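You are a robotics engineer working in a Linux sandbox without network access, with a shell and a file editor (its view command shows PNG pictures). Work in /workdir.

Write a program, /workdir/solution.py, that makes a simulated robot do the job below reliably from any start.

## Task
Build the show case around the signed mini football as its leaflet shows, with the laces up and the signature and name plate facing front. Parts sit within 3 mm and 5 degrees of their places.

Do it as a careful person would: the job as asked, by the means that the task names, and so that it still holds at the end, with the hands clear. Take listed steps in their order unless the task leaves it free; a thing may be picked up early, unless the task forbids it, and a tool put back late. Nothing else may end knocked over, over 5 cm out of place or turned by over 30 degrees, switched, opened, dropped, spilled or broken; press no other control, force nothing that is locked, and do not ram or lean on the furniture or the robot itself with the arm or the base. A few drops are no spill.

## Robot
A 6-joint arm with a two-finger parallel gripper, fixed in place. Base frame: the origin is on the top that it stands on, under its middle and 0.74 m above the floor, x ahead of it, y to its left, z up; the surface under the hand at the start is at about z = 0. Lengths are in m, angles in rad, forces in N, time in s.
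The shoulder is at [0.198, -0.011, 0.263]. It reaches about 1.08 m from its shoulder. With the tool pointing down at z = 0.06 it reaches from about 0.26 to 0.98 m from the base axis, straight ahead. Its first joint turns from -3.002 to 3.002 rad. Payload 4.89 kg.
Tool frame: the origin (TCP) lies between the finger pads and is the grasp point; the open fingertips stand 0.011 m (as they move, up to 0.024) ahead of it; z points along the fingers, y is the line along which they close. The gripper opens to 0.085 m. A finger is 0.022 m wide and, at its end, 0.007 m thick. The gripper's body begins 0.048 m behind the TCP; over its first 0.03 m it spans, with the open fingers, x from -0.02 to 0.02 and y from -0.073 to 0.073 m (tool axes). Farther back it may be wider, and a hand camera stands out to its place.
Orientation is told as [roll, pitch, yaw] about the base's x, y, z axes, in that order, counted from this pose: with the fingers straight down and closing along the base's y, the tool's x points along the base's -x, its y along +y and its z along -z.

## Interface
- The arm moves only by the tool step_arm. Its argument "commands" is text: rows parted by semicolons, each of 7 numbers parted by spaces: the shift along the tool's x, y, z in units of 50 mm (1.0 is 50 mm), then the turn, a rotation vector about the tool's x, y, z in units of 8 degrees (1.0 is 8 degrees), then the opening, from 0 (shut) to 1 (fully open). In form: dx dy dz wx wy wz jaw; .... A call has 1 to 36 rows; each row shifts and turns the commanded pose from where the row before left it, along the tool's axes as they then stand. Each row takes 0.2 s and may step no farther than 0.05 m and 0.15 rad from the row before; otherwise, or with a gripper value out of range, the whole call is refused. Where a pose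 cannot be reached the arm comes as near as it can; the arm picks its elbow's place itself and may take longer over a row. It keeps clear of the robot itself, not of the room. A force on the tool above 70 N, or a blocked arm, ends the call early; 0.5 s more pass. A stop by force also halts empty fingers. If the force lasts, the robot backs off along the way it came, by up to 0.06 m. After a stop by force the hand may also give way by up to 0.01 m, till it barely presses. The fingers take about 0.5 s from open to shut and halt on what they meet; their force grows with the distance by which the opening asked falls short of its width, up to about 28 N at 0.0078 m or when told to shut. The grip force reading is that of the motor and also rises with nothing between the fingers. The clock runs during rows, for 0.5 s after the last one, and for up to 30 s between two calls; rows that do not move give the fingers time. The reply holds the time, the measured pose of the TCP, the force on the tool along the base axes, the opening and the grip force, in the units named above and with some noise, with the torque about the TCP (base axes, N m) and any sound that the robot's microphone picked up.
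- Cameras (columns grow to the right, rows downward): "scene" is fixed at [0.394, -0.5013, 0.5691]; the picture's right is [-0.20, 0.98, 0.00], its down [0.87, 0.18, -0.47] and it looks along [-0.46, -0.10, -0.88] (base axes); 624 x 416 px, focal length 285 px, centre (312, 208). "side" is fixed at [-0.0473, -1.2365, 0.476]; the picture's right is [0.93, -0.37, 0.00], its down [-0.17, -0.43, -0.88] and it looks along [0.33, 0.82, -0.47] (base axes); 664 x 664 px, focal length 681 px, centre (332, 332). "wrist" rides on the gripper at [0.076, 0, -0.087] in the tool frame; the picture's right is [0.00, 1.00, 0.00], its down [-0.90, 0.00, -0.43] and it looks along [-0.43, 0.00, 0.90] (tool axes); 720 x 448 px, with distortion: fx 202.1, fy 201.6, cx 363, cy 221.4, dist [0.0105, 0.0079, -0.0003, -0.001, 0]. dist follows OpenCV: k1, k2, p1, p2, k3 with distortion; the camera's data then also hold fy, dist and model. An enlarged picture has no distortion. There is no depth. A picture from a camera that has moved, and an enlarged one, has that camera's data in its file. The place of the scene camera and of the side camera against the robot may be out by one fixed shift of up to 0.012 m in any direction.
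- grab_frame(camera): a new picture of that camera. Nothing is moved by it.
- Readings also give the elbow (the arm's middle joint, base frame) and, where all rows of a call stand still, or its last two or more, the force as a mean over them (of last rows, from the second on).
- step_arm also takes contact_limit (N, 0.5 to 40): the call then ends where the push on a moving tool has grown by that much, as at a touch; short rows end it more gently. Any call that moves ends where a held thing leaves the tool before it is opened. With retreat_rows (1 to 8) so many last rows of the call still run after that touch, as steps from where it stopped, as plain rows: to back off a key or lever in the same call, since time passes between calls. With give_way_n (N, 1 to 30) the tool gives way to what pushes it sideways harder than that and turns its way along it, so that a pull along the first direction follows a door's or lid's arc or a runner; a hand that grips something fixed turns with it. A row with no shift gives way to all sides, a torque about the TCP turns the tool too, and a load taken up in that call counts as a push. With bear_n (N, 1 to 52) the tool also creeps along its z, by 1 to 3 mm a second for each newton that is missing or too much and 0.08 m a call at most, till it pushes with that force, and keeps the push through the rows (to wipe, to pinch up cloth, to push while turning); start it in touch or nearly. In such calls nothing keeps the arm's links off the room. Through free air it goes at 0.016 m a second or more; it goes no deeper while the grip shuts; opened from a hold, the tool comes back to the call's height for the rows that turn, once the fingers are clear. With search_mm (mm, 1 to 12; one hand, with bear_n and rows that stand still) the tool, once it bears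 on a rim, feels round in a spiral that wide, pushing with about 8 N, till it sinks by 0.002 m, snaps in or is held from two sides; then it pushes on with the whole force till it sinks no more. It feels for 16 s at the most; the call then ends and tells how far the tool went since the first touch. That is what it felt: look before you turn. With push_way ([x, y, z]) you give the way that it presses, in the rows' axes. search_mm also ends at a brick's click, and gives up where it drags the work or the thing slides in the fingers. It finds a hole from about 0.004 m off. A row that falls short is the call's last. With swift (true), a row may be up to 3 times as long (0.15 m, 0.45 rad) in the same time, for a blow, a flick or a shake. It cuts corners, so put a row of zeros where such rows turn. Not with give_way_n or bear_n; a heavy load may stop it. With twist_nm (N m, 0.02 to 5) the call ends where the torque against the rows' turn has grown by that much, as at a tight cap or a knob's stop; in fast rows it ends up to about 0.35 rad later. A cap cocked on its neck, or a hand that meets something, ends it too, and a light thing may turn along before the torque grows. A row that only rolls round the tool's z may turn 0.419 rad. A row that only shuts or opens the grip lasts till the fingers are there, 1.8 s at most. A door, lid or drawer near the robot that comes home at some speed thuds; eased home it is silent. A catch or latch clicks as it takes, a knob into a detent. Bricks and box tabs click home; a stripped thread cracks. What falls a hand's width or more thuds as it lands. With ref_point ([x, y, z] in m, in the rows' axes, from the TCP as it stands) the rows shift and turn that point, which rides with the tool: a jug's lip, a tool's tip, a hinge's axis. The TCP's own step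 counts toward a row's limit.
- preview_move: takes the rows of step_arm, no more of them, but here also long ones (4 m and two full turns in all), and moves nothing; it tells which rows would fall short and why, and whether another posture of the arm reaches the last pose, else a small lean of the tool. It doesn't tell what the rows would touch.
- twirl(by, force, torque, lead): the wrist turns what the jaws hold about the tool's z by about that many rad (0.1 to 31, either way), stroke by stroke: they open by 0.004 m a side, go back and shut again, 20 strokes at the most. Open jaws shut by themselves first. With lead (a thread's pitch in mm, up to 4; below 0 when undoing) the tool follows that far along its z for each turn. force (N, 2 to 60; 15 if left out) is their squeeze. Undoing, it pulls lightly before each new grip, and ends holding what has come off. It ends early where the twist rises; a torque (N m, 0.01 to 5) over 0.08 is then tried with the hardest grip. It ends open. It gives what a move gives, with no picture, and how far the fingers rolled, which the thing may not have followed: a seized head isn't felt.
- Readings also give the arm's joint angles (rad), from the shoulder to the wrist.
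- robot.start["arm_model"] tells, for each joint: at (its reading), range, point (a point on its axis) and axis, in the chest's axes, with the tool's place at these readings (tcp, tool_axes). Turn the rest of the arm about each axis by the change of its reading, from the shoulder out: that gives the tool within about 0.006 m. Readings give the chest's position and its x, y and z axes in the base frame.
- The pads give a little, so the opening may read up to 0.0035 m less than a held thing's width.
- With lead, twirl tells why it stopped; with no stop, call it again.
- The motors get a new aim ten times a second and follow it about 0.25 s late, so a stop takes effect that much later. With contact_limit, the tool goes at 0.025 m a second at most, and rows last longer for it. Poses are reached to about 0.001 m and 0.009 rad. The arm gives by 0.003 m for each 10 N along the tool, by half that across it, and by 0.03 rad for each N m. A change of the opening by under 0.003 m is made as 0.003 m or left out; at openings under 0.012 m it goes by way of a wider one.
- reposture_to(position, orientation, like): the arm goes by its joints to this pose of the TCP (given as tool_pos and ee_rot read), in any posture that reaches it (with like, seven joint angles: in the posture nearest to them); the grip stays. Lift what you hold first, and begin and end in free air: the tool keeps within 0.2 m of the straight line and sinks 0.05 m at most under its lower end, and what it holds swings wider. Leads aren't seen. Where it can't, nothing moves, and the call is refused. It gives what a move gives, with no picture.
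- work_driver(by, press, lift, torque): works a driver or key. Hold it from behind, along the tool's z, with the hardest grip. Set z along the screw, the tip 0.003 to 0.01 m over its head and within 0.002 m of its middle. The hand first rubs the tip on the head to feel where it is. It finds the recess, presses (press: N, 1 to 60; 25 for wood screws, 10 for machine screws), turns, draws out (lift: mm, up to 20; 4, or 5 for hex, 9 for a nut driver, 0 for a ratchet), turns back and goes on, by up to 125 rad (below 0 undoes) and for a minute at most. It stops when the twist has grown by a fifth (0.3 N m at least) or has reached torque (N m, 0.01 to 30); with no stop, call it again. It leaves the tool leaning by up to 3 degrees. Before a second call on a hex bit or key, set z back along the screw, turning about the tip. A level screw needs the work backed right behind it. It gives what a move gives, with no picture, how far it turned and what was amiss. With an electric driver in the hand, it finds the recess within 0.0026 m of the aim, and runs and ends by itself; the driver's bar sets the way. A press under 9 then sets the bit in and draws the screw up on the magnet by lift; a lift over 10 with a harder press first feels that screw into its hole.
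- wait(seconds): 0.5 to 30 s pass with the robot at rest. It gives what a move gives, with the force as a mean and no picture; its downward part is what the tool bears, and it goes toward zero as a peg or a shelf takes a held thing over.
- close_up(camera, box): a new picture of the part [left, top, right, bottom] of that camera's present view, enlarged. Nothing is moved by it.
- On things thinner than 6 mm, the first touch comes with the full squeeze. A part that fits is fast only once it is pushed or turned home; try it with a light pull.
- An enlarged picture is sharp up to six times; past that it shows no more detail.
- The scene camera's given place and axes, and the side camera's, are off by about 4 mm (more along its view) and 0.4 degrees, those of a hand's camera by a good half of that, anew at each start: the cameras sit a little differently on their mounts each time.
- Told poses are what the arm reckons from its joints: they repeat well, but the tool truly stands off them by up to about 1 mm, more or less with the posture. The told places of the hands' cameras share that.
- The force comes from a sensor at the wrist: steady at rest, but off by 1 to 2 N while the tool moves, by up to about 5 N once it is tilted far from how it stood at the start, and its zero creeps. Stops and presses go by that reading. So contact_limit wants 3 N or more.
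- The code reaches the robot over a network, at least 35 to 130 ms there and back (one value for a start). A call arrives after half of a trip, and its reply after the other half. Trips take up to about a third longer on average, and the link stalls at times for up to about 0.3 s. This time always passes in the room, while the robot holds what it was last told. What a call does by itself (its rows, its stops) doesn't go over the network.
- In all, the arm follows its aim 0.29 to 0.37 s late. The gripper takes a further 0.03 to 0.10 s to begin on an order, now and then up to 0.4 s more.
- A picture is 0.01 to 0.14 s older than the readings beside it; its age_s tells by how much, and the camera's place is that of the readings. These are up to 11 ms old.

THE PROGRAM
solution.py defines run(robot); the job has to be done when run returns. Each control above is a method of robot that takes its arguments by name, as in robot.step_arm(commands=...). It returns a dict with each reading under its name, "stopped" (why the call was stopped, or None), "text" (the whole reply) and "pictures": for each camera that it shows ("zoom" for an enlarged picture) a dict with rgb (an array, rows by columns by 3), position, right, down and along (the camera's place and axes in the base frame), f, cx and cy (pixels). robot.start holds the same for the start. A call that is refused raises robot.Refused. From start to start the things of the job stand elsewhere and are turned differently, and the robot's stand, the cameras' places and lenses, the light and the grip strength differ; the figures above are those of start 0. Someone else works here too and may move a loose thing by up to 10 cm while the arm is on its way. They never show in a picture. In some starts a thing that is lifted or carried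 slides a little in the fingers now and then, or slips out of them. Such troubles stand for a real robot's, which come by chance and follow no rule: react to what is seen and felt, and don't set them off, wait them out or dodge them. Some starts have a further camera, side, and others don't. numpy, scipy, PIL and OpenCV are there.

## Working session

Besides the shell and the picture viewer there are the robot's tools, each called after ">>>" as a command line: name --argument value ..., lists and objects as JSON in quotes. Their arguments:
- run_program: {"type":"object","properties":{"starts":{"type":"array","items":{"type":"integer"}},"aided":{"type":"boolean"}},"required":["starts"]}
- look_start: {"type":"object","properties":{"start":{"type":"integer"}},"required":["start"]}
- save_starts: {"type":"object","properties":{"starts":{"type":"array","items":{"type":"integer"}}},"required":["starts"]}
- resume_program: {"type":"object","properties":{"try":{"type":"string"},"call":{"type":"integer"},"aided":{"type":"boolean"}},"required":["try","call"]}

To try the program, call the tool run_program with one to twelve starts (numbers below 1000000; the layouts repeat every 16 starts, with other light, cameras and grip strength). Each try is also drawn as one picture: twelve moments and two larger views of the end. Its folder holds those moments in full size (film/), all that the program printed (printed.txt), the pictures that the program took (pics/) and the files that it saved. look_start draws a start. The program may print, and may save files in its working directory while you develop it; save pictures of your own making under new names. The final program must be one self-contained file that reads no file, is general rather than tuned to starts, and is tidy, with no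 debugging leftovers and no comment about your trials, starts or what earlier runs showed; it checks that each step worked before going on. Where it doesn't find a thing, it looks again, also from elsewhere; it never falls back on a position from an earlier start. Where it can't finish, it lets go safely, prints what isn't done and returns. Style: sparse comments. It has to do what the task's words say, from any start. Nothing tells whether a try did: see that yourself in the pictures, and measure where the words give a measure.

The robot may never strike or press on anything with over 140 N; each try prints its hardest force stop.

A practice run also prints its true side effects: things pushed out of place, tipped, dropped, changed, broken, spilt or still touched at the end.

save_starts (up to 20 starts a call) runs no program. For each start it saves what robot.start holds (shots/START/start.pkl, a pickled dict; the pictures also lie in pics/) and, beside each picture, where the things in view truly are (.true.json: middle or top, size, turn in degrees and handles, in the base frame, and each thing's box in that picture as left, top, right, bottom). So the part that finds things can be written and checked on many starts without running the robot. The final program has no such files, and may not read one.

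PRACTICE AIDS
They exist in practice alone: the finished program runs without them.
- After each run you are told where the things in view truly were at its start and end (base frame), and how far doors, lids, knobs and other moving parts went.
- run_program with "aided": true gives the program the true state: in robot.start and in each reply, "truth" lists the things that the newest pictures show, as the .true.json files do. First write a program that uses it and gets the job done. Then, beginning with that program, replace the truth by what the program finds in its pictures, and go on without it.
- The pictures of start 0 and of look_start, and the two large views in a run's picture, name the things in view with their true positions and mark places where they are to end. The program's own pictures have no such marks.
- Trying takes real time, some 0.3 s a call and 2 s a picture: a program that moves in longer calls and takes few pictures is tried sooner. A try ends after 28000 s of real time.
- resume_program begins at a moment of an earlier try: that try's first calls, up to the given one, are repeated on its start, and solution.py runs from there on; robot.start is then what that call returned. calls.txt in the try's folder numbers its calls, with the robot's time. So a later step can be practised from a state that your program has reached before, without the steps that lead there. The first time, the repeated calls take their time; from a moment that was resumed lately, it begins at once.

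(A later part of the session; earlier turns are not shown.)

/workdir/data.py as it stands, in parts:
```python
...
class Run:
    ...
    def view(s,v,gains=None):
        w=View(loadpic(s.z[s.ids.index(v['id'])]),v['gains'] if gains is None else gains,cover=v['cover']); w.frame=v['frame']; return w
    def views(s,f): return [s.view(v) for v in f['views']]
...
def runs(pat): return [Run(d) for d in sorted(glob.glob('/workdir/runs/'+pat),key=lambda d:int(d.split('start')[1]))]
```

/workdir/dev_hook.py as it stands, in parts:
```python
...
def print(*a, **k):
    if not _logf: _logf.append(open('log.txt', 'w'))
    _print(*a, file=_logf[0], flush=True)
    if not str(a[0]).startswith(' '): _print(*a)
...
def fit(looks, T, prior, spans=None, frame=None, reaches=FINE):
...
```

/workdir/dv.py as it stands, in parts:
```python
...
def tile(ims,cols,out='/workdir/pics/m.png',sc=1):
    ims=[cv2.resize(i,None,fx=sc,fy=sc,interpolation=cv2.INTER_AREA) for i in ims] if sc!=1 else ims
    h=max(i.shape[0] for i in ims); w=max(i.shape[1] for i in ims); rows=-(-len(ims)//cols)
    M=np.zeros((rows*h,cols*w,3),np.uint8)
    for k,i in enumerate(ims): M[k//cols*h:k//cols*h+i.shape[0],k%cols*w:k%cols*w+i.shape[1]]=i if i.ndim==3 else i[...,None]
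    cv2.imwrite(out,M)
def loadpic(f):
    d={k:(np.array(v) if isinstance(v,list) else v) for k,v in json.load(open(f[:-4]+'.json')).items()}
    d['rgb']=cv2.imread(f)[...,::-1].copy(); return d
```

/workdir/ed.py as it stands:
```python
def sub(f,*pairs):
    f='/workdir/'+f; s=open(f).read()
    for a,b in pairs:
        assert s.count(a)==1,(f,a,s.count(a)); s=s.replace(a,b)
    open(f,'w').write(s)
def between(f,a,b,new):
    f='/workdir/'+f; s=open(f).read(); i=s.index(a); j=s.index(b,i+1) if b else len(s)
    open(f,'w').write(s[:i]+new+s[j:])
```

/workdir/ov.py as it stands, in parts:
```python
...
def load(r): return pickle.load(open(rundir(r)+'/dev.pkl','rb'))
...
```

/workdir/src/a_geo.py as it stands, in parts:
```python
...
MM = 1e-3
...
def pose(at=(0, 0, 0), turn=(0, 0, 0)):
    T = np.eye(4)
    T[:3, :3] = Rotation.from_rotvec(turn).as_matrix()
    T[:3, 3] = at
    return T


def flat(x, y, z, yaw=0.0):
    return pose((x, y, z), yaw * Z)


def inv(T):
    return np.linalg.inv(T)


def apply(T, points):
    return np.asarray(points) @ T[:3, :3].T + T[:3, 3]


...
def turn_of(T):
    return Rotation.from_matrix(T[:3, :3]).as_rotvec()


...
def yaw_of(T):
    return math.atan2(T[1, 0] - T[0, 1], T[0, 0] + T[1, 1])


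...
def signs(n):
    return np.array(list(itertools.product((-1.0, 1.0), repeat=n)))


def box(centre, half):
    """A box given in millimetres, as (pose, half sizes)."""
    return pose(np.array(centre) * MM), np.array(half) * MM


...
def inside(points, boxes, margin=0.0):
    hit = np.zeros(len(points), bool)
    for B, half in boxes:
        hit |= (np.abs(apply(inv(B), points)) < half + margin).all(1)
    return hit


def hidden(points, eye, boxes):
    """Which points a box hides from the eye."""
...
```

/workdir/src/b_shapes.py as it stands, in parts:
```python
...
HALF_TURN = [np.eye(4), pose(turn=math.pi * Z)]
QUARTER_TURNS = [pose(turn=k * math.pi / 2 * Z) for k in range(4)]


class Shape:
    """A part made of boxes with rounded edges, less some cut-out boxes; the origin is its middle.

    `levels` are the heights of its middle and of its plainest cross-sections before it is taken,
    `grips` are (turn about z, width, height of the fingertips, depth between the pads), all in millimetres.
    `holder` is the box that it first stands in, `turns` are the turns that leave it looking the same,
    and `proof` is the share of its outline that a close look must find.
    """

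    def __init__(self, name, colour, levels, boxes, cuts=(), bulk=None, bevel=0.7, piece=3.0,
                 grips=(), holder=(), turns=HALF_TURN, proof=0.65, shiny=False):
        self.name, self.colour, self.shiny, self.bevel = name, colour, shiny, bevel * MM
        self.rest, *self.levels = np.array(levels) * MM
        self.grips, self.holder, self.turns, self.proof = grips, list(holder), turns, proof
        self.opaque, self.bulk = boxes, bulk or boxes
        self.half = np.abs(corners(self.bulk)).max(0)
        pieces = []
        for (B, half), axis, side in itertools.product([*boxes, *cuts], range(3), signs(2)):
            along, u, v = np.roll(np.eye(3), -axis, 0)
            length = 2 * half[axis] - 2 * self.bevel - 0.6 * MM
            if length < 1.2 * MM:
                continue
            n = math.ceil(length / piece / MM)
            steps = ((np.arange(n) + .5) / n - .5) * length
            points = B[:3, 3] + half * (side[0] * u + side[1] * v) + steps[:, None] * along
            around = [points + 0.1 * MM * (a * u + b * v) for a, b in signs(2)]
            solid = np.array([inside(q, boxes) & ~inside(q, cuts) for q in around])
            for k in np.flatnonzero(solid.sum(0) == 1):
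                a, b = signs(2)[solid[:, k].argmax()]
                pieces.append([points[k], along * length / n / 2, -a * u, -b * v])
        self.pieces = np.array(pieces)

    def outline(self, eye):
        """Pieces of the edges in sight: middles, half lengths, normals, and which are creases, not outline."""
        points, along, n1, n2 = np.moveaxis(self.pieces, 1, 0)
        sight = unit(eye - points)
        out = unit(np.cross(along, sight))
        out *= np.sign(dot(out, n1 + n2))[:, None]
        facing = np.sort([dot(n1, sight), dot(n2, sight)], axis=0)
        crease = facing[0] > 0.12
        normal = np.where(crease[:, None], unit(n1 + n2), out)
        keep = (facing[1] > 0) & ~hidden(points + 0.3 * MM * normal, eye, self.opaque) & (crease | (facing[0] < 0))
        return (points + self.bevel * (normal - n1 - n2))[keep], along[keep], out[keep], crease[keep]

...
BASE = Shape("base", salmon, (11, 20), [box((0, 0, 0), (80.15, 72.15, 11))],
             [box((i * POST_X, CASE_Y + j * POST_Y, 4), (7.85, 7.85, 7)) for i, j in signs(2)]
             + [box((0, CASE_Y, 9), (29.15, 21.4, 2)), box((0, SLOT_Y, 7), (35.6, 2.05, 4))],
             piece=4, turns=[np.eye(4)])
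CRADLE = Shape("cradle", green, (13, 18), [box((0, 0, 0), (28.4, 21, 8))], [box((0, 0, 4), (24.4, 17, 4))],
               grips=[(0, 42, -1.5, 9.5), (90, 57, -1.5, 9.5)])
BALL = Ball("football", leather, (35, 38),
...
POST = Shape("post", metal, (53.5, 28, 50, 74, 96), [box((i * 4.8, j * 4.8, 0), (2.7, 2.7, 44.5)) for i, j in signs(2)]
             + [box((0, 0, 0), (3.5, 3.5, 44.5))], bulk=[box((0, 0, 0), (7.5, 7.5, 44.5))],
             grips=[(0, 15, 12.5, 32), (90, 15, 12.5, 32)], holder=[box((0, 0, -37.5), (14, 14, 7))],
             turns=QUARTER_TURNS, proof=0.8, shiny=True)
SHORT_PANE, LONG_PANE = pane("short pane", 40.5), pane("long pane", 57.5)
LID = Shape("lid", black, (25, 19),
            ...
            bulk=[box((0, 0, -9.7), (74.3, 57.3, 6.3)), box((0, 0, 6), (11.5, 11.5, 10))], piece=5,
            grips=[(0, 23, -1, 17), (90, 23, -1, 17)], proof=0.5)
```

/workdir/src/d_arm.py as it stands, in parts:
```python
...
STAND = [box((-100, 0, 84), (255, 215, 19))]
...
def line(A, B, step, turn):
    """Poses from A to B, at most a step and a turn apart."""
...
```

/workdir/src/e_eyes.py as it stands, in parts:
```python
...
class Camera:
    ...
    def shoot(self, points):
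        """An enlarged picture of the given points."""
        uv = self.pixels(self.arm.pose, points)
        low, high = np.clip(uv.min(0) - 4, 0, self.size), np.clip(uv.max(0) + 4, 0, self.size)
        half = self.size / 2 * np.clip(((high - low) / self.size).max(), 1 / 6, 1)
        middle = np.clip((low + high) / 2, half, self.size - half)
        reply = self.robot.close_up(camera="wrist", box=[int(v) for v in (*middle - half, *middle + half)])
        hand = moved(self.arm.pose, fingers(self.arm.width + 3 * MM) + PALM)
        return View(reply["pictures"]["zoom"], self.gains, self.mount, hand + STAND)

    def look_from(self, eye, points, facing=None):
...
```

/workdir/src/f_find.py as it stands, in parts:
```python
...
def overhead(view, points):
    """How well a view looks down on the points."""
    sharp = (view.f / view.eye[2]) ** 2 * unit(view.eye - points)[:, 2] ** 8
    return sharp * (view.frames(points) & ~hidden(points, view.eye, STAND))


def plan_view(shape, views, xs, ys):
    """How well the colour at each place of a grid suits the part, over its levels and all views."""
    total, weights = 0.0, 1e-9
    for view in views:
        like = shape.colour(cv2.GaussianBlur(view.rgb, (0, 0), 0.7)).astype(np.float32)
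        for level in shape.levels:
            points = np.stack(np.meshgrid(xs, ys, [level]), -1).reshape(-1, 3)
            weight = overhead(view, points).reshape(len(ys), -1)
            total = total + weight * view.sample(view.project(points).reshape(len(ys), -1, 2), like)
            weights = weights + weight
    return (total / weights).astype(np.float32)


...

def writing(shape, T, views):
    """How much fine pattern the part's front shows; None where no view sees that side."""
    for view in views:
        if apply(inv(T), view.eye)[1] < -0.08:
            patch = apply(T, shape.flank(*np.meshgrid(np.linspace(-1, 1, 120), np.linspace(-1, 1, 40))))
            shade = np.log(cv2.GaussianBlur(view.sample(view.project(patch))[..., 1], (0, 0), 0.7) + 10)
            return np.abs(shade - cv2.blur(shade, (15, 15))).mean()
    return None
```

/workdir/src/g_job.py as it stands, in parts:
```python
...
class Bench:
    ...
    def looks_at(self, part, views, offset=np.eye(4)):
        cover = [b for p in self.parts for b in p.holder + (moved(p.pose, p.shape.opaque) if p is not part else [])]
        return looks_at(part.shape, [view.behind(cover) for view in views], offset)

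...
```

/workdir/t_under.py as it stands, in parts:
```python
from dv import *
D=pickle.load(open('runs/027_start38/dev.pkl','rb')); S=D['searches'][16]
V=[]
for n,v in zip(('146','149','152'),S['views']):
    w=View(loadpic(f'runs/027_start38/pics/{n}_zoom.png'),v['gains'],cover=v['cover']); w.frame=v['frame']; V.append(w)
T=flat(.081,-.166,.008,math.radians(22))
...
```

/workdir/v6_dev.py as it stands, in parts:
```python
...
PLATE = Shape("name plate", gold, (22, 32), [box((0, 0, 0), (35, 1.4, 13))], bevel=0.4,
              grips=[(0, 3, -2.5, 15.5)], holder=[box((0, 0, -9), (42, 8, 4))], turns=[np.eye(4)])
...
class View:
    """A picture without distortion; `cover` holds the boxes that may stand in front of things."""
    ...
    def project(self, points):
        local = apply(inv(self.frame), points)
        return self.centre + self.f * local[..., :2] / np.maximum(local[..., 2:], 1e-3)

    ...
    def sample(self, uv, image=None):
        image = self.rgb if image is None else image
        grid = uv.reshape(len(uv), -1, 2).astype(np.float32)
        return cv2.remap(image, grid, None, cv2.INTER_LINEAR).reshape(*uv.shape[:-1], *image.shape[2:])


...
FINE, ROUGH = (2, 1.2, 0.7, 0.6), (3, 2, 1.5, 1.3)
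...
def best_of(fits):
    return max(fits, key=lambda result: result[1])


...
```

>>> run_program --starts '[14,39,41]' --aided true

```text
start 14: the program ran to its end; ended at 215 s after 180 calls; force stops 0; side effects: none; picture: runs/028_start14/film.png
truly, at the start (base frame, m): show case base middle [0.233, -0.51, 0.011], turned -94.0 degrees; ball cradle middle [0.099, -0.348, 0.008], turned 55.0 degrees; signed mini football middle [0.347, -0.33, 0.035], turned -90.0 degrees; grooved post middle [0.225, -0.785, 0.054], turned -90.0 degrees; grooved post middle [0.225, -0.847, 0.054], turned -90.0 degrees; grooved post middle [0.325, -0.785, 0.054], turned -90.0 degrees; grooved post middle [0.325, -0.847, 0.054], turned -90.0 degrees; long clear pane middle [0.363, -0.683, 0.046], turned -90.0 degrees; short clear pane middle [0.189, -0.683, 0.046], turned -90.0 degrees; short clear pane middle [0.305, -0.683, 0.046], turned -90.0 degrees; long clear pane middle [0.247, -0.683, 0.046], turned -90.0 degrees; show case lid middle [0.223, -0.203, 0.025], turned -90.0 degrees; name plate middle [0.345, -0.195, 0.022], turned -90.0 degrees; pane board middle [0.275, -0.745, 0.012], turned -90.0 degrees; football board middle [0.275, -0.255, 0.009], turned -90.0 degrees; leaflet middle [0.542, -0.399, 0.133], turned -91.0 degrees
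truly, at the end (base frame, m): show case base middle [0.233, -0.51, 0.011], turned -94.0 degrees; ball cradle middle [0.243, -0.511, 0.025], turned 86.0 degrees; signed mini football middle [0.243, -0.511, 0.054], turned -94.0 degrees; grooved post middle [0.225, -0.785, 0.054], turned -90.0 degrees; grooved post middle [0.225, -0.847, 0.054], turned -90.0 degrees; grooved post middle [0.325, -0.785, 0.054], turned -90.0 degrees; grooved post middle [0.325, -0.847, 0.054], turned -90.0 degrees; long clear pane middle [0.363, -0.683, 0.046], turned -90.0 degrees; short clear pane middle [0.189, -0.683, 0.046], turned -90.0 degrees; short clear pane middle [0.305, -0.683, 0.046], turned -90.0 degrees; long clear pane middle [0.247, -0.683, 0.046], turned -90.0 degrees; show case lid middle [0.223, -0.203, 0.025], turned -90.0 degrees; name plate middle [0.175, -0.505, 0.027], turned -94.0 degrees; pane board middle [0.275, -0.745, 0.012], turned -90.0 degrees
stopped: the name plate is not in its place; not built in: cradle, football, name plate, post, post, post, post, short pane, short pane, long pane, long pane, lid

start 39: the program ran to its end; ended at 438 s after 354 calls; force stops 0; side effects: none; picture: runs/028_start39/film.png
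truly, at the start (base frame, m): show case base middle [0.264, -0.412, 0.011], turned -9.0 degrees; ball cradle middle [0.05, -0.53, 0.008], turned 160.0 degrees; signed mini football middle [0.363, -0.218, 0.035], turned -83.0 degrees; grooved post middle [0.225, -0.685, 0.054], turned -90.0 degrees; grooved post middle [0.225, -0.747, 0.054], turned -90.0 degrees; grooved post middle [0.325, -0.685, 0.054], turned -90.0 degrees; grooved post middle [0.325, -0.747, 0.054], turned -90.0 degrees; long clear pane middle [0.363, -0.583, 0.046], turned -90.0 degrees; short clear pane middle [0.189, -0.583, 0.046], turned -90.0 degrees; short clear pane middle [0.305, -0.583, 0.046], turned -90.0 degrees; long clear pane middle [0.247, -0.583, 0.046], turned -90.0 degrees; show case lid middle [0.225, -0.107, 0.025], turned -83.0 degrees; name plate middle [0.345, -0.084, 0.022], turned -83.0 degrees; pane board middle [0.275, -0.645, 0.012], turned -90.0 degrees
truly, at the end (base frame, m): show case base middle [0.264, -0.412, 0.011], turned -9.0 degrees; ball cradle middle [0.266, -0.402, 0.025], turned 171.0 degrees; signed mini football middle [0.268, -0.403, 0.054], turned -10.0 degrees; grooved post middle [0.206, -0.532, 0.054], turned -94.0 degrees; grooved post middle [0.225, -0.747, 0.054], turned -90.0 degrees; grooved post middle [0.202, -0.422, 0.03], turned -147.0 degrees; grooved post middle [0.324, -0.607, 0.017], turned 12.0 degrees; long clear pane middle [0.316, -0.552, 0.026], turned -90.0 degrees; short clear pane middle [0.231, -0.532, 0.046], turned -111.0 degrees; short clear pane middle [0.269, -0.549, 0.037], turned -90.0 degrees; long clear pane middle [0.243, -0.583, 0.046], turned -90.0 degrees; show case lid middle [0.225, -0.107, 0.025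], turned -83.0 degrees; name plate middle [0.254, -0.472, 0.027], turned -9.0 degrees; pane board middle [0.275, -0.645, 0.012], turned -90.0 degrees; leaflet middle [0.531, -0.357, 0.133], turned -89.0 degrees
dropped post [ 0.2  -0.47] 0.87
dropped post [ 0.23 -0.41] 0.82
dropped post [ 0.24 -0.7 ] 0.15
dropped post [ 0.33 -0.6 ] 0.39
dropped short pane [ 0.26 -0.49] 0.47
dropped short pane [ 0.29 -0.46] 0.73
trouble the fingers met something at the long pane
dropped long pane [ 0.32 -0.53] 0.41
the show case is built

start 41: the program ran to its end; ended at 402 s after 387 calls; force stops 0; side effects: none; picture: runs/028_start41/film.png
truly, at the start (base frame, m): show case base middle [0.324, -0.506, 0.011], turned 84.0 degrees; ball cradle middle [0.149, -0.35, 0.013], turned 173.0 degrees; signed mini football middle [0.355, -0.337, 0.035], turned -87.0 degrees; grooved post middle [0.227, -0.79, 0.054], turned -87.0 degrees; grooved post middle [0.23, -0.852, 0.054], turned -87.0 degrees; grooved post middle [0.327, -0.785, 0.054], turned -87.0 degrees; grooved post middle [0.33, -0.847, 0.054], turned -87.0 degrees; long clear pane middle [0.36, -0.682, 0.046], turned -87.0 degrees; short clear pane middle [0.186, -0.69, 0.046], turned -87.0 degrees; short clear pane middle [0.302, -0.684, 0.046], turned -87.0 degrees; long clear pane middle [0.244, -0.687, 0.046], turned -87.0 degrees; show case lid middle [0.224, -0.216, 0.025], turned -87.0 degrees; name plate middle [0.346, -0.202, 0.022], turned -87.0 degrees; yellow towel middle [0.404, 0.025, 0.023], its own corners [[0.306, -0.022, 0.003], [0.431, 0.007, 0.003], [0.474, 0.111, 0.003], [0.266, 0.035, 0.003]], 26% lying open; football board middle [0.279, -0.266, 0.009], turned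 -87.0 degrees; leaflet middle [0.573, -0.447, 0.133], turned -90.0 degrees
truly, at the end (base frame, m): show case base middle [0.324, -0.506, 0.011], turned 84.0 degrees; ball cradle middle [0.314, -0.504, 0.025], turned -96.0 degrees; signed mini football middle [0.313, -0.494, 0.055], turned 73.0 degrees; grooved post middle [0.176, -0.758, 0.017], turned 10.0 degrees; grooved post middle [0.228, -0.724, 0.017], turned -178.0 degrees; grooved post middle [0.329, -0.811, 0.052], turned -88.0 degrees; grooved post middle [0.331, -0.852, 0.054], turned -88.0 degrees; long clear pane middle [0.364, -0.682, 0.053], turned -88.0 degrees; short clear pane middle [0.264, -0.558, 0.024], turned -28.0 degrees; short clear pane middle [0.32, -0.678, 0.025], turned -87.0 degrees; long clear pane middle [0.269, -0.65, 0.027], turned 35.0 degrees; show case lid middle [0.225, -0.216, 0.025], turned -87.0 degrees; name plate middle [0.384, -0.511, 0.027], turned 84.0 degrees; leaflet middle [0.573, -0.447, 0.133], turned -90.0 degrees; pane board middle [0.277, -0.748, 0.012], turned -88.0 degrees; football board middle [0.28, -0.266, 0.009], turned -87.0 degrees
dropped post [ 0.34 -0.72] 0.29
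dropped post [ 0.25 -0.66] 0.58
trouble the post is not where it was
dropped post [ 0.25 -0.72] 0.32
dropped short pane [ 0.31 -0.65] 0.3
dropped short pane [ 0.27 -0.54] 0.61
dropped long pane [ 0.35 -0.64] 0.23
dropped long pane [ 0.36 -0.52] 0.96
the show case is built
```

```bash
cd /workdir; ./lg 028_start14 200 | tail -14; python3 - <<'E'
from data import *
ims=[]
for r in runs('028_start[34]*'):
    for d in r.D['drops']:
        v=r.view(d['views'][0]); ims.append(np.clip(v.rgb,0,255).astype(np.uint8)[...,::-1].copy())
        print(r.name,d['shape'],[(t['name'][:9],t['centre'],t['yaw'],t.get('tilt')) for t in d['truth'] if t.get('tilt',0)>6 and ('post' in t['name'])==(d['shape']=='post')])
tile([ims[k] for k in (1,3,6,8,9,13)],2)
E
```

```text
 fit24 c140 inspect name plate 0.99 by [0. 0.4 -0.6] [0.3 0. -0. ] -> [344.5 -195.2 21.4] [0.3 0. 90.1] ERR [-0.5 -0.2 -0.6] yaw -90.0 tilt 0
 fit25 c143 take name plate 0.97 by [-0.1 -0.4 -0.1] [0.1 0. 0.6] -> [344.1 -195.1 21.9] [-0.2 -0. -89.3] ERR [-0.9 -0.1 -0.1] yaw -90.0 tilt 0
 grip c145 0.0 -> 2.7 16.3 [-0.1 0.2 0.1] tool [344.8 -194.7 44. ] [-0.1 0. -89.2] t 176.8
 fit26 c148 measure_held name plate 0.62 by [0. -0.2 0.6] [0. 0. -0.] -> [171.2 -505.2 76.8] [-0.2 0. -94.5] ERR [-0.8 -0.2 -0.2] yaw -94.0 tilt 0 slid -0.6 0 [0.62 0.65 0.69 0.49]
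 fit30 c149 measure_base base 0.94 by [-0.2 -0.2 0.1] [0. 0. 0.] -> [232.7 -509.4 11.4] [-0. -0. -94.4] ERR [-0.3 0.6 0.4] yaw -94.0 tilt 0
 settle True 5 calls, off [-0.2 0.02 -0.32] max 0.28 tilt [-3.1 -2.4 2.1]
 feel c162 to 54.8 -> False went 9.5 [(-0.4, -0.1, 0.1), (0.2, 0.0, 1.3), (0.5, 0.2, 0.1)] rel [0.1 0.1 5.2] [-0.1 0. -0.1]
 feel c167 to 48.6 -> False went 5.4 [(0.0, 0.1, 0.1), (0.2, 0.0, 0.1), (-0.2, 0.5, 2.6)] rel [0.3 0.2 -0.2] [-0.1 0.2 -0.1]
 grip c168 12.7 -> 12.9 0.0 [-0.6 0.2 0. ] tool [173. -504.4 48. ] [0.2 -0.2 -94.5] t 204.7
 fit31 c170 measure_base base 0.94 by [0. -0.1 0. ] [0. -0. 0.] -> [232.6 -509.4 11.4] [-0. -0. -94.4] ERR [-0.4 0.6 0.4] yaw -94.0 tilt 0
 fit32 c171 check name plate 0.83 by [0.1 0.9 2.6] [-0.3 0. 0.2] -> [173.3 -505. 30. ] [-0.3 -0. -94.2] ERR [-1.7 0. 3. ] yaw -94.0 tilt 8
 fit33 c177 check name plate 0.92 by [0.5 2.2 -4.4] [-0. -0. -0.] -> [174.6 -505.5 23. ] [-0.1 -0.1 -94.4] ERR [-0.4 -0.5 -4. ] yaw -94.0 tilt 8
stopped: the name plate is not in its place; not built in: cradle, football, name plate, post, post, post, post, short pane, short pane, long pane, long pane, lid
 mount [1.4 -2.1 3.6] [0. -0.1 0. ] gains [0.76 0.77 0.83] calls 178
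028_start39 post []
028_start39 post [('grooved p', [0.202, -0.422, 0.03], -147.0, 90)]
028_start39 post [('grooved p', [0.202, -0.422, 0.03], -147.0, 90)]
028_start39 post [('grooved p', [0.202, -0.422, 0.03], -147.0, 90), ('grooved p', [0.324, -0.607, 0.017], 98.0, 90)]
028_start39 short pane [('short cle', [0.269, -0.549, 0.037], -90.0, 43), ('name plat', [0.254, -0.472, 0.027], -9.0, 8)]
028_start39 short pane [('short cle', [0.269, -0.549, 0.037], -90.0, 43), ('name plat', [0.254, -0.472, 0.027], -9.0, 8)]
028_start39 long pane [('long clea', [0.316, -0.552, 0.026], -90.0, 86), ('short cle', [0.269, -0.549, 0.037], -90.0, 43), ('name plat', [0.254, -0.472, 0.027], -9.0, 8)]
028_start41 post [('grooved p', [0.328, -0.811, 0.052], -87.0, 44), ('grooved p', [0.33, -0.852, 0.054], -87.0, 7)]
028_start41 post [('grooved p', [0.181, -0.758, 0.017], 11.0, 90), ('grooved p', [0.328, -0.811, 0.052], -87.0, 44), ('grooved p', [0.33, -0.852, 0.054], -87.0, 7)]
028_start41 post [('grooved p', [0.175, -0.758, 0.017], 10.0, 90), ('grooved p', [0.227, -0.725, 0.017], -178.0, 90), ('grooved p', [0.328, -0.811, 0.052], -87.0, 44), ('grooved p', [0.33, -0.852, 0.054], -87.0, 7)]
028_start41 short pane [('short cle', [0.33, -0.677, 0.044], -87.0, 57)]
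028_start41 short pane [('short cle', [0.272, -0.571, 0.024], -59.0, 90), ('short cle', [0.33, -0.677, 0.044], -87.0, 57)]
028_start41 long pane [('long clea', [0.363, -0.682, 0.053], -88.0, 8), ('short cle', [0.272, -0.571, 0.024], -59.0, 90), ('short cle', [0.321, -0.678, 0.025], -87.0, 90)]
028_start41 long pane [('signed mi', [0.313, -0.494, 0.055], 73.0, 19), ('long clea', [0.364, -0.682, 0.053], -88.0, 8), ('short cle', [0.264, -0.558, 0.024], -28.0, 90), ('short cle', [0.32, -0.678, 0.025], -87.0, 90), ('long clea', [0.269, -0.65, 0.027], 35.0, 89)]
```

View /workdir/pics/m.png

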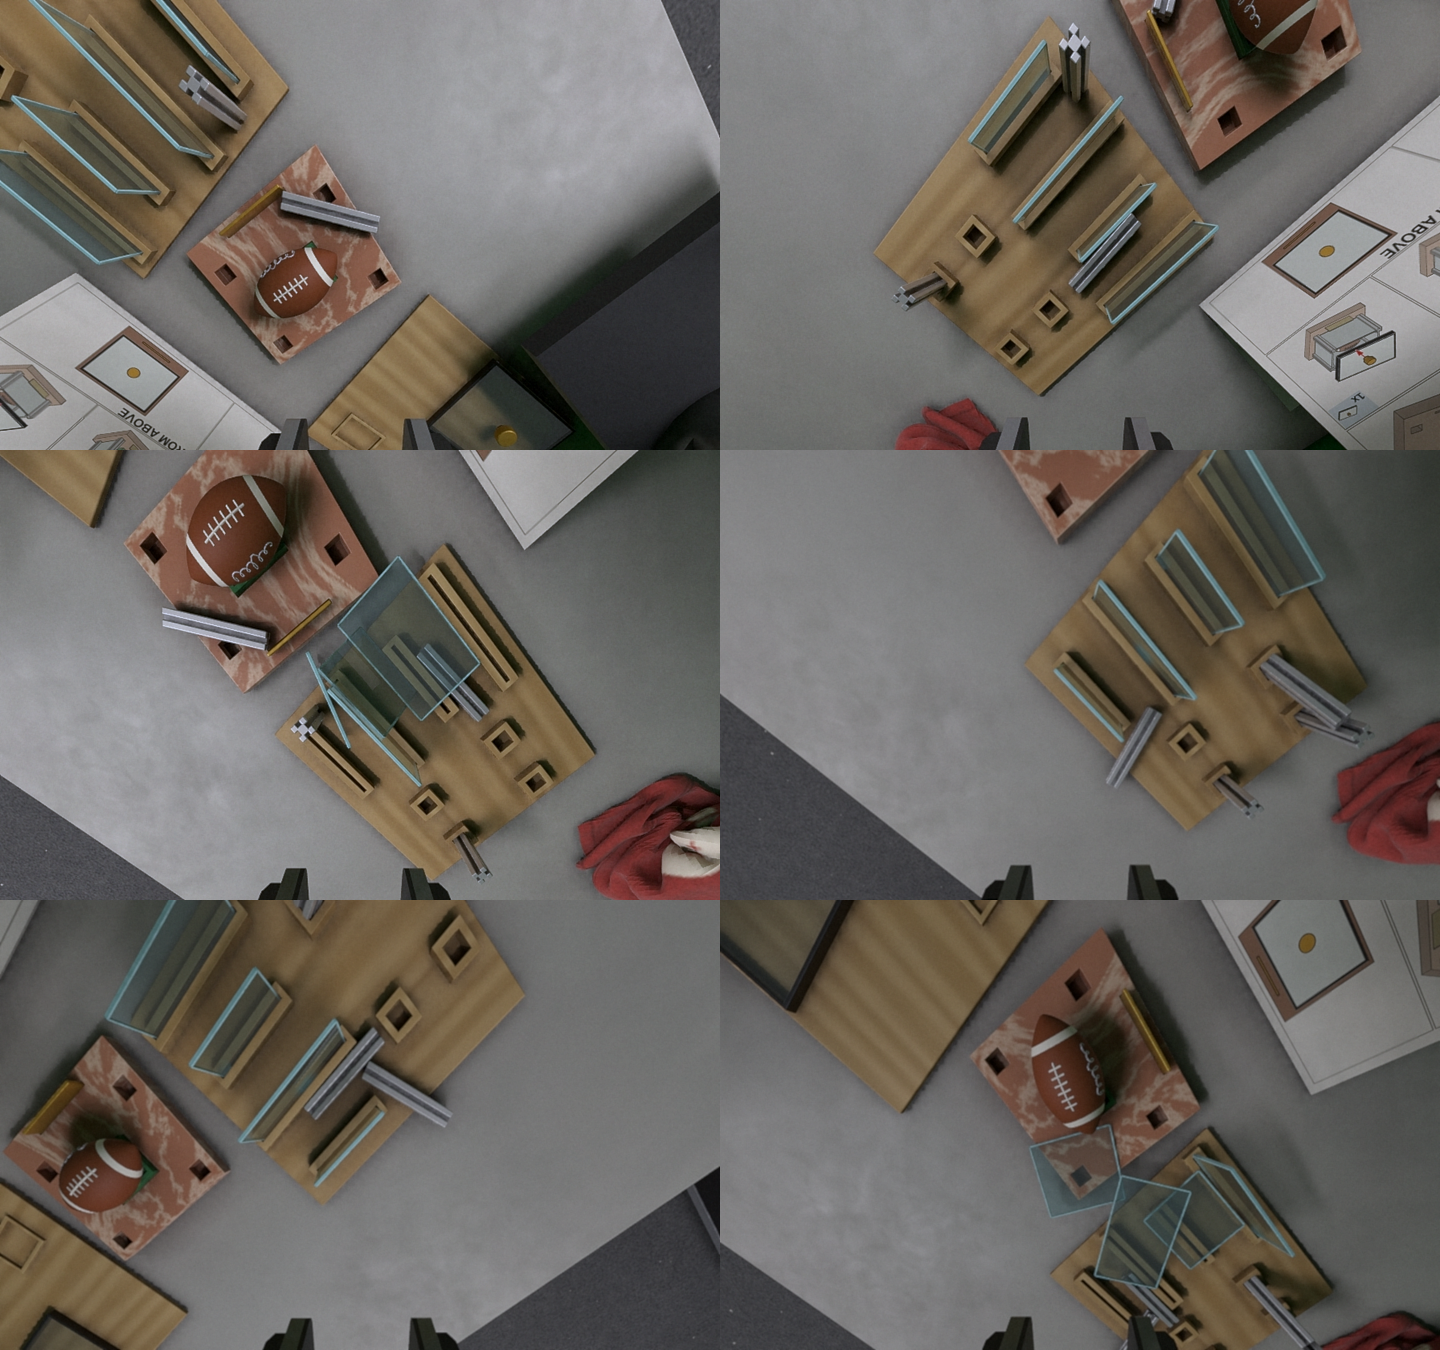

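```bash
cd /workdir; cat > t_chk.py <<'E'
from data import *
for r in runs('028_start14')+runs('025_*'):
    for k,f in enumerate(r.fits):
        if f['who']=='check' and f['shape']=='name plate':
            V=r.views(f); out=[]
            for w in (0,.16):
                T,s=fit(looks_at(PLATE,V),f['T0'],[.002,.002,.003 if not w else .002,.02+w,.02,.03],[.002,.002,.006,w,0,0])
                d=inv(f['T0'])@T; out.append(f"{s:.2f} {np.round(d[:3,3]*1e3,1)} {np.round(np.degrees(turn_of(d)),1)}")
            tl=[t.get('tilt') for t in r.D['truth'].get(f['views'][-1]['id'],[]) if t['name']=='name plate']
            print(r.name,len(V),tl,' | '.join(out))
E
python3 t_chk.py
```

```text
028_start14 1 [8] 0.83 [0.1 0.9 2.6] [-0.3  0.   0.2] | 0.90 [-0.   3.2 -0.3] [-0.3  0.2  0.1]
028_start14 2 [8] 0.92 [ 0.5  2.2 -4.4] [-0. -0. -0.] | 0.96 [ 0.6 -0.2 -0.9] [-17.8   0.   -0. ]
025_start14 1 [0] 0.94 [-0.1 -0.3 -0.5] [-0.1  0.1  0.2] | 0.91 [-0.3 -0.1 -0.1] [-0.5  0.2 -0.3]
025_start15 1 [0] 0.95 [ 0.2 -0.1 -0.8] [-0.3 -0.1  0.3] | 0.93 [ 0.5  0.  -0.5] [ 2.  -0.1 -0.2]
025_start33 1 [0] 0.80 [-0.4  0.   0.1] [-0.1 -0.1  0.2] | 0.81 [-0.5  0.1 -0. ] [ 0.6 -0.2  0.3]
025_start34 1 [0] 0.97 [ 0.8 -0.  -0.3] [-0.2  0.1  0.2] | 0.98 [ 0.4  0.1 -0.7] [ 1.2 -0.2  0. ]
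025_start35 1 [0] 0.94 [-0.1  0.5  0.1] [ 0.4 -0.  -0.1] | 0.82 [ 0.1  0.4 -0.1] [-2.4  0.1 -0.6]
025_start36 1 [0] 0.91 [-1.1 -0.1  1.1] [-0.   0.2  0.1] | 0.93 [-0.  -0.2 -0.3] [-0.9  0.1 -0.1]
025_start39 1 [0] 0.92 [-0.3 -0.   0.9] [-0.2  0.4 -0.1] | 0.89 [ 0.4 -0.2 -0.1] [-1.5  0.2 -0.2]
025_start41 1 [0] 0.92 [-0.2  0.4 -0.6] [ 0.1 -0.2  0.7] | 0.94 [-0.1  0.4 -0.4] [ 0.4 -0.2  0.7]
025_start42 1 [0] 0.77 [ 0.4 -0.2 -0.1] [0.2 0.1 0.2] | 0.98 [ 0.5  0.2 -0.2] [2.2 0.2 0. ]
025_start43 1 [0] 0.95 [ 0.1 -0.1 -0.5] [-0.   0.1  0.4] | 0.95 [ 0.  -0.1 -0.3] [-0.   0.2  0.4]
025_start44 1 [5] 0.95 [-0.4  2.  -0.3] [-0.6 -0.2 -0.4] | 0.96 [-0.5  1.9 -0.3] [-1.3 -0.3 -0.5]
```

```bash
cd /workdir; python3 - <<'E'
from ed import *
# shapes
sub('src/b_shapes.py',
("""QUARTER_TURNS = [pose(turn=k * math.pi / 2 * Z) for k in range(4)]
""","""QUARTER_TURNS = [pose(turn=k * math.pi / 2 * Z) for k in range(4)]
ON_END = [pose(turn=side * math.pi / 2 * Y) for side in (-1, 1)]
"""),
("""    `grips` are (turn about z, width, height of the fingertips, depth between the pads), all in millimetres.
    `holder` is the box that it first stands in, `turns` are the turns that leave it looking the same,
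    and `proof` is the share of its outline that a close look must find.
""","""    `grips` are (turn about z, width, height of the fingertips, depth between the pads), all in millimetres;
    the hand takes them `off_middle`, at one of the `leans` (degrees). `holder` is the box that it first stands in,
    `turns` are the ways round that it may be built in, `wobble` is how far it may be tilted about x and y,
    and `proof` is the share of its outline that a close look must find.
"""),
("""                 grips=(), holder=(), turns=HALF_TURN, proof=0.65, shiny=False):
""","""                 grips=(), off_middle=0, leans=(0, 12, -12, 24, -24, 36, -36),
                 holder=(), turns=HALF_TURN, wobble=(.02, .003), proof=0.65, shiny=False):
"""),
("""        self.grips, self.holder, self.turns, self.proof = grips, list(holder), turns, proof
        self.opaque, self.bulk = boxes, bulk or boxes
""","""        self.grips, self.off_middle, self.leans = grips, off_middle * MM, np.radians(leans)
        self.holder, self.turns, self.wobble, self.proof = list(holder), turns, wobble, proof
        self.opaque, self.bulk, self.kind = boxes, bulk or boxes, self
"""),
("""    def outline(self, eye):
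        \"\"\"Pieces of""","""    def guise(self, kind, support):
        \"\"\"This shape as a part of the given kind that has got out of place and rests at the given height.\"\"\"
        other = copy.copy(self)
        other.kind, other.rest = kind, support * MM + self.half[2]
        other.levels = [other.rest + self.half[2]]
        return other

    def outline(self, eye):
        \"\"\"Pieces of"""),
("grips=[(0, 42, -1.5, 9.5), (90, 57, -1.5, 9.5)])","grips=[(0, 42, -1.5, 9.5), (90, 57, -1.5, 9.5)], wobble=(.2, .2))"),
("""             turns=QUARTER_TURNS, proof=0.8, shiny=True)
""","""             turns=QUARTER_TURNS, wobble=(.01, .01), proof=0.8, shiny=True)
LYING_POST = Shape("lying post", metal, (7.5,), [box((0, i * 4.8, j * 4.8), (44.5, 2.7, 2.7)) for i, j in signs(2)]
                   + [box((0, 0, 0), (44.5, 3.5, 3.5))], bulk=[box((0, 0, 0), (44.5, 7.5, 7.5))],
                   grips=[(0, 15, -6, 12)], off_middle=18, leans=(45, 55),
                   turns=[Q @ E for Q in QUARTER_TURNS for E in ON_END], wobble=(.05, .2), shiny=True)
"""),
("grips=[(0, 23, -1, 17), (90, 23, -1, 17)], proof=0.5)\n","""grips=[(0, 23, -1, 17), (90, 23, -1, 17)], proof=0.5)
STRAYS = [CRADLE.guise(CRADLE, 0), *(LYING_POST.guise(POST, support) for support in (0, 9, 22))]
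"""))
between('src/f_find.py','def plan_view(','def writing(','''def plan_view(views, images, xs, ys, levels, treat=lambda plan: plan):
    """An image for each view, laid on a level grid and blended over the levels and views."""
    total, weights = 0.0, 1e-9
    for (view, image), level in itertools.product(zip(views, images), levels):
        points = np.stack(np.meshgrid(xs, ys, [level]), -1).reshape(-1, 3)
        weight = overhead(view, points).reshape(len(ys), -1)
        total = total + weight * treat(view.sample(view.project(points).reshape(len(ys), -1, 2), image))
        weights = weights + weight
    return total / weights


def lines_in(plan):
    """The strength of the line at each place, as a complex number that turns twice as far as the line."""
    slope = cv2.Sobel(plan, -1, 1, 0) + 1j * cv2.Sobel(plan, -1, 0, 1)
    square = (slope ** 2).sum(-1)
    return square / (np.abs(square) + 0.8)


def patch_mean(plan, weights):
    return cv2.filter2D(plan, -1, weights.reshape(math.isqrt(len(weights)), -1))


def colour_match(shape, colours, local, cell, band):
    """How well the part's colour fills its outline, seen from above, and stops there."""
    def contrast(within, without):
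        return patch_mean(colours, within / within.sum() - without / without.sum())

    columns = [(B, half + Z) for B, half in shape.opaque]
    score = contrast(inside(local, columns), inside(local, columns, band + cell) & ~inside(local, columns, cell))
    if shape.half[0] > 10 * shape.half[1]:
        strip = np.abs(local[:, 1]) < shape.half[1]
        for beyond in (local[:, 0] - shape.half[0], -local[:, 0] - shape.half[0]):
            end = contrast(*(strip & (np.abs(beyond + side * 1.5 * band) < 1.3 * band) for side in (1, -1)))
            score = np.minimum(score, 0.3 * score + end)
    return score


def line_match(shape, colours, lines, local, cell):
    """How well lines follow the edges of the part's top, which has its colour; the ground may have it too."""
    points, along = np.moveaxis(shape.pieces[shape.pieces[:, 0, 2] > shape.half[2] - 0.1 * MM, :2, :2], 1, 0)
    near = np.exp(-((local[:, None, :2] - points) ** 2 / (np.abs(along) + cell) ** 2).sum(-1))
    lengthwise = np.abs(along[:, 0]) > np.abs(along[:, 1])
    sides, ends = (sign * patch_mean(lines, near @ which / (near @ which).sum())
                   for sign, which in ((-1, lengthwise), (1, ~lengthwise)))
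    top = inside(local, [(B, half + Z) for B, half in shape.opaque])
    return (sides + 0.6 * ends) * patch_mean(colours, top / top.sum())


def candidates(shape, views, low, high, count):
    """Likely poses of a part within the area, by its colour or, for a stray one, by its edges."""
    cell = float(np.clip(shape.half[:2].min() / 12, 1.5 * MM, 5 * MM))
    xs, ys = (np.arange(a, b, cell) for a, b in zip(low, high))
    smooth = [cv2.GaussianBlur(view.rgb, (0, 0), 0.7) for view in views]
    colours = plan_view(views, [shape.colour(rgb).astype(np.float32) for rgb in smooth], xs, ys, shape.levels)
    if shape in STRAYS:
        lines = plan_view(views, [np.log(rgb + 10) for rgb in smooth], xs, ys, shape.levels, lines_in)
    band, size = max(3 * cell, 5 * MM), np.linalg.norm(shape.half[:2])
    steps = np.arange(-math.ceil((size + 3 * band) / cell), math.ceil((size + 3 * band) / cell) + 1) * cell
    patch = np.stack(np.meshgrid(steps, steps, [0.0]), -1).reshape(-1, 3)

    period = math.pi / 2 if shape is POST else math.pi
    best, yaws = np.zeros_like(colours), np.zeros_like(colours)
    for yaw in np.linspace(0, period, math.ceil(period * size / cell / 1.5), endpoint=False):
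        local = apply(pose(turn=-yaw * Z), patch)
        if shape in STRAYS:
            score = line_match(shape, colours, (lines * np.exp(-2j * yaw)).real.copy(), local, cell)
        else:
            score = colour_match(shape, colours, local, cell, band)
        yaws[score > best] = yaw
        best = np.maximum(best, score)

    found = []
    for _ in range(count):
        _, score, _, (i, j) = cv2.minMaxLoc(best)
        T = flat(xs[i], ys[j], shape.rest, yaws[j, i])
        if score > 0.15:
            found.append((score, T))
        taken = apply(T, np.c_[signs(2), np.zeros(4)] * np.maximum(shape.half, 15 * MM))[[0, 1, 3, 2], :2]
        cv2.fillConvexPoly(best, np.rint((taken - low) / cell).astype(np.int32), 0)
    return found


def search(shape, views, low, high, count, best=3):
    """The likeliest poses of a part, checked against its edges in the best few views, the best first."""
    found = []
    for score, T in candidates(shape, views, low, high, count):
        ranked = sorted(views, key=lambda v: -overhead(v, apply(T, signs(3) * shape.half)).sum())
        turns = {BASE: (0, math.pi), POST: (-0.5, 0, 0.5)}.get(shape, [0])
        P, share = best_of(fit(looks_at(shape, ranked[:best]), T @ pose(turn=turn * Z), [.006, .006, .001, .02, .003, .3],
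                               [.005, .005, 0, 0, 0, min(.3, .004 / shape.half[0])], reaches=ROUGH) for turn in turns)
        found.append((share * score, flat(*P[:2, 3], shape.rest, yaw_of(P))))
    return sorted(found, key=lambda item: -item[0])


''')
sub('src/e_eyes.py',
("""        return View(reply["pictures"]["zoom"], self.gains, self.mount, hand + STAND)
""","""        shaded = hidden(points, points + Z, STAND).mean() > 0.6
        return View(reply["pictures"]["zoom"], self.gains * (3 if shaded else 1), self.mount, hand + STAND)
"""))
E
cat > t_lying.py <<'E'
from data import *
import time
def rep(found): return [(round(float(q),2),*[round(float(x)*1e3) for x in T[:3,3]],round(math.degrees(yaw_of(T)))) for q,T in found[:3]]
for r in runs('028_start[34]*'):
    for d in r.D['drops'][:5]:
        V=[r.view(v) for v in d['views']]
        print(r.name,[(t['centre'],t['yaw'],t.get('tilt')) for t in d['truth'] if t.get('tilt',0)>16 and ('post' in t['name'])])
        t=time.time()
        for g in STRAYS[1:]:
            print('    ',rep(candidates(g,V,d['low'],d['high'],5)),'\n       ->',rep(search(g,V,d['low'],d['high'],5)))
D=pickle.load(open('runs/027_start38/dev.pkl','rb')); S=D['searches'][16]
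V=[]
for n,v in zip(('146','149','152'),S['views']):
    w=View(loadpic(f'runs/027_start38/pics/{n}_zoom.png'),v['gains']*3,cover=v['cover']); w.frame=v['frame']; V.append(w)
t=time.time();print(rep(candidates(STRAYS[0],V,S['low'],S['high'],5)),rep(search(STRAYS[0],V,S['low'],S['high'],5)),time.time()-t)
E
python3 t_lying.py
```

```text
028_start39 []
     [(0.44, 195, -584, 8, 90), (0.44, 313, -584, 8, 90), (0.42, 351, -452, 8, 79)] 
       -> [(0.28, 195, -585, 8, 90), (0.25, 348, -451, 8, 81), (0.24, 257, -567, 8, 90)]
     [(0.49, 226, -299, 16, 0), (0.43, 195, -581, 16, 93), (0.43, 310, -581, 16, 90)] 
       -> [(0.31, 198, -582, 16, 90), (0.3, 315, -582, 16, 90), (0.28, 372, -559, 16, 90)]
     [(0.43, 192, -579, 30, 96), (0.41, 342, -455, 30, 76), (0.39, 367, -575, 30, 87)] 
       -> [(0.33, 195, -579, 30, 90), (0.28, 251, -557, 30, 90), (0.27, 308, -579, 30, 90)]
028_start39 [([0.202, -0.422, 0.03], -147.0, 90)]
     [(0.79, 209, -423, 8, 124), (0.46, 212, -569, 8, 101), (0.43, 348, -468, 8, 76)] 
       -> [(0.59, 205, -427, 8, 123), (0.27, 373, -561, 8, 90), (0.24, 356, -404, 8, 81)]
     [(0.82, 207, -423, 16, 118), (0.49, 194, -578, 16, 90), (0.48, 311, -578, 16, 90)] 
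       -> [(0.52, 209, -423, 16, 123), (0.3, 315, -582, 16, 90), (0.27, 193, -583, 16, 88)]
     [(1.0, 203, -423, 30, 124), (0.48, 195, -572, 30, 93), (0.42, 345, -461, 30, 79)] 
       -> [(0.89, 202, -423, 30, 123), (0.35, 193, -578, 30, 90), (0.23, 310, -578, 30, 90)]
028_start39 [([0.202, -0.422, 0.03], -147.0, 90)]
     [(0.58, 197, -587, 8, 90), (0.52, 314, -584, 8, 90), (0.39, 377, -585, 8, 90)] 
       -> [(0.31, 197, -584, 8, 90), (0.3, 375, -591, 8, 90), (0.3, 316, -584, 8, 90)]
     [(0.54, 311, -587, 16, 90), (0.53, 195, -588, 16, 90), (0.39, 374, -587, 16, 90)] 
       -> [(0.38, 315, -586, 16, 90), (0.31, 375, -592, 16, 90), (0.3, 194, -586, 16, 90)]
     [(0.46, 311, -593, 30, 90), (0.45, 195, -591, 30, 93), (0.4, 371, -590, 30, 90)] 
       -> [(0.35, 367, -594, 30, 90), (0.33, 310, -589, 30, 90), (0.28, 197, -588, 30, 90)]
028_start39 [([0.202, -0.422, 0.03], -147.0, 90), ([0.324, -0.607, 0.017], 98.0, 90)]
     [(0.88, 329, -606, 8, 98), (0.55, 200, -582, 8, 84), (0.54, 348, -456, 8, 79)] 
       -> [(0.59, 332, -606, 8, 93), (0.41, 198, -581, 8, 90), (0.34, 189, -581, 8, 90)]
     [(1.07, 324, -608, 16, 93), (0.55, 198, -585, 16, 90), (0.49, 348, -461, 16, 73)] 
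       -> [(0.95, 324, -607, 16, 93), (0.42, 199, -585, 16, 90), (0.31, 348, -454, 16, 81)]
     [(0.91, 327, -608, 30, 96), (0.52, 201, -584, 30, 90), (0.48, 351, -464, 30, 76)] 
       -> [(0.63, 326, -609, 30, 93), (0.37, 201, -583, 30, 90), (0.3, 351, -460, 30, 80)]
028_start39 [([0.202, -0.422, 0.03], -147.0, 90), ([0.324, -0.607, 0.017], 103.0, 90)]
     [(0.82, 329, -608, 8, 98), (0.77, 205, -419, 8, 118), (0.49, 197, -587, 8, 93)] 
       -> [(0.74, 333, -611, 8, 93), (0.64, 203, -420, 8, 123), (0.25, 353, -410, 8, 81)]
     [(1.0, 323, -608, 16, 93), (0.82, 202, -420, 16, 124), (0.46, 347, -456, 16, 76)] 
       -> [(0.86, 323, -607, 16, 93), (0.7, 202, -420, 16, 123), (0.32, 345, -453, 16, 81)]
     [(1.02, 202, -423, 30, 124), (0.87, 322, -603, 30, 93), (0.44, 346, -456, 30, 76)] 
       -> [(0.81, 202, -422, 30, 123), (0.75, 323, -607, 30, 93), (0.31, 345, -452, 30, 81)]
028_start41 [([0.328, -0.811, 0.052], -87.0, 44)]
     [(0.63, 401, -554, 8, 87), (0.54, 194, -690, 8, 93), (0.52, 310, -686, 8, 93)] 
       -> [(0.34, 308, -684, 8, 93), (0.27, 405, -548, 8, 82), (0.24, 193, -690, 8, 90)]
     [(0.59, 400, -554, 16, 90), (0.56, 197, -693, 16, 93), (0.53, 334, -815, 16, 98)] 
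       -> [(0.4, 195, -691, 16, 93), (0.31, 313, -685, 16, 93), (0.3, 403, -552, 16, 84)]
     [(0.54, 403, -564, 30, 82), (0.53, 332, -815, 30, 96), (0.48, 494, -666, 30, 11)] 
       -> [(0.3, 401, -557, 30, 85), (0.29, 332, -815, 30, 97), (0.23, 200, -692, 30, 93)]
028_start41 [([0.181, -0.758, 0.017], 11.0, 90), ([0.328, -0.811, 0.052], -87.0, 44)]
     [(0.87, 181, -757, 8, 20), (0.63, 310, -684, 8, 93), (0.56, 333, -817, 8, 98)] 
       -> [(0.76, 182, -757, 8, 20), (0.27, 372, -664, 8, 93), (0.27, 338, -817, 8, 94)]
     [(0.99, 181, -756, 16, 20), (0.64, 309, -684, 16, 93), (0.61, 331, -814, 16, 96)] 
       -> [(0.87, 182, -757, 16, 20), (0.38, 311, -685, 16, 93), (0.33, 370, -661, 16, 93)]
     [(0.79, 184, -751, 30, 20), (0.66, 309, -684, 30, 93), (0.6, 331, -810, 30, 98)] 
       -> [(0.7, 182, -756, 30, 20), (0.39, 330, -810, 30, 94), (0.35, 312, -686, 30, 93)]
028_start41 [([0.175, -0.758, 0.017], 10.0, 90), ([0.227, -0.725, 0.017], -178.0, 90), ([0.328, -0.811, 0.052], -87.0, 44)]
     [(0.84, 333, -816, 8, 96), (0.82, 175, -757, 8, 20), (0.81, 228, -723, 8, 93)] 
       -> [(0.7, 176, -757, 8, 20), (0.66, 230, -724, 8, 92), (0.54, 338, -816, 8, 95)]
     [(1.04, 228, -724, 16, 93), (0.95, 177, -757, 16, 20), (0.8, 333, -814, 16, 96)] 
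       -> [(0.84, 228, -723, 16, 92), (0.81, 177, -757, 16, 20), (0.52, 332, -815, 16, 95)]
     [(0.8, 180, -757, 30, 17), (0.79, 226, -724, 30, 93), (0.73, 331, -816, 30, 96)] 
       -> [(0.68, 177, -757, 30, 20), (0.53, 331, -814, 30, 95), (0.52, 229, -723, 30, 92)]
028_start41 [([0.175, -0.758, 0.017], 10.0, 90), ([0.227, -0.725, 0.017], -178.0, 90), ([0.329, -0.811, 0.052], -87.0, 44)]
     [(0.83, 327, -818, 8, 90), (0.7, 175, -758, 8, 20), (0.65, 226, -725, 8, 93)] 
       -> [(0.59, 175, -758, 8, 20), (0.54, 227, -724, 8, 92), (0.41, 331, -817, 8, 88)]
     [(0.92, 228, -723, 16, 93), (0.73, 175, -756, 16, 20), (0.7, 312, -683, 16, 93)] 
       -> [(0.76, 227, -724, 16, 92), (0.62, 175, -758, 16, 20), (0.42, 312, -682, 16, 93)]
     [(0.79, 181, -752, 30, 20), (0.78, 229, -722, 30, 93), (0.7, 310, -681, 30, 93)] 
       -> [(0.68, 177, -756, 30, 20), (0.5, 229, -723, 30, 92), (0.46, 311, -683, 30, 93)]
028_start41 [([0.175, -0.758, 0.017], 10.0, 90), ([0.227, -0.725, 0.017], -178.0, 90), ([0.329, -0.811, 0.052], -87.0, 44)]
     [(0.57, 311, -687, 8, 93), (0.43, 408, -483, 8, 82), (0.42, 297, -600, 8, 28)] 
       -> [(0.29, 312, -687, 8, 93), (0.22, 408, -482, 8, 78), (0.2, 361, -696, 8, 93)]
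     [(0.57, 309, -684, 16, 93), (0.43, 299, -601, 16, 31), (0.42, 407, -486, 16, 82)] 
       -> [(0.38, 310, -685, 16, 93), (0.26, 403, -545, 16, 85), (0.25, 360, -691, 16, 93)]
     [(0.56, 309, -681, 30, 93), (0.45, 404, -489, 30, 82), (0.44, 225, -706, 30, 90)] 
       -> [(0.35, 309, -681, 30, 93), (0.33, 227, -715, 30, 92), (0.24, 359, -688, 30, 93)]
[(0.35, 139, -150, 8, 96), (0.28, 134, -62, 8, 71), (0.23, 134, -120, 8, 100)] [(0.13, 130, -63, 8, 78), (0.13, 133, -147, 8, 91), (0.11, 131, -122, 8, 93)] 1.831031322479248
```

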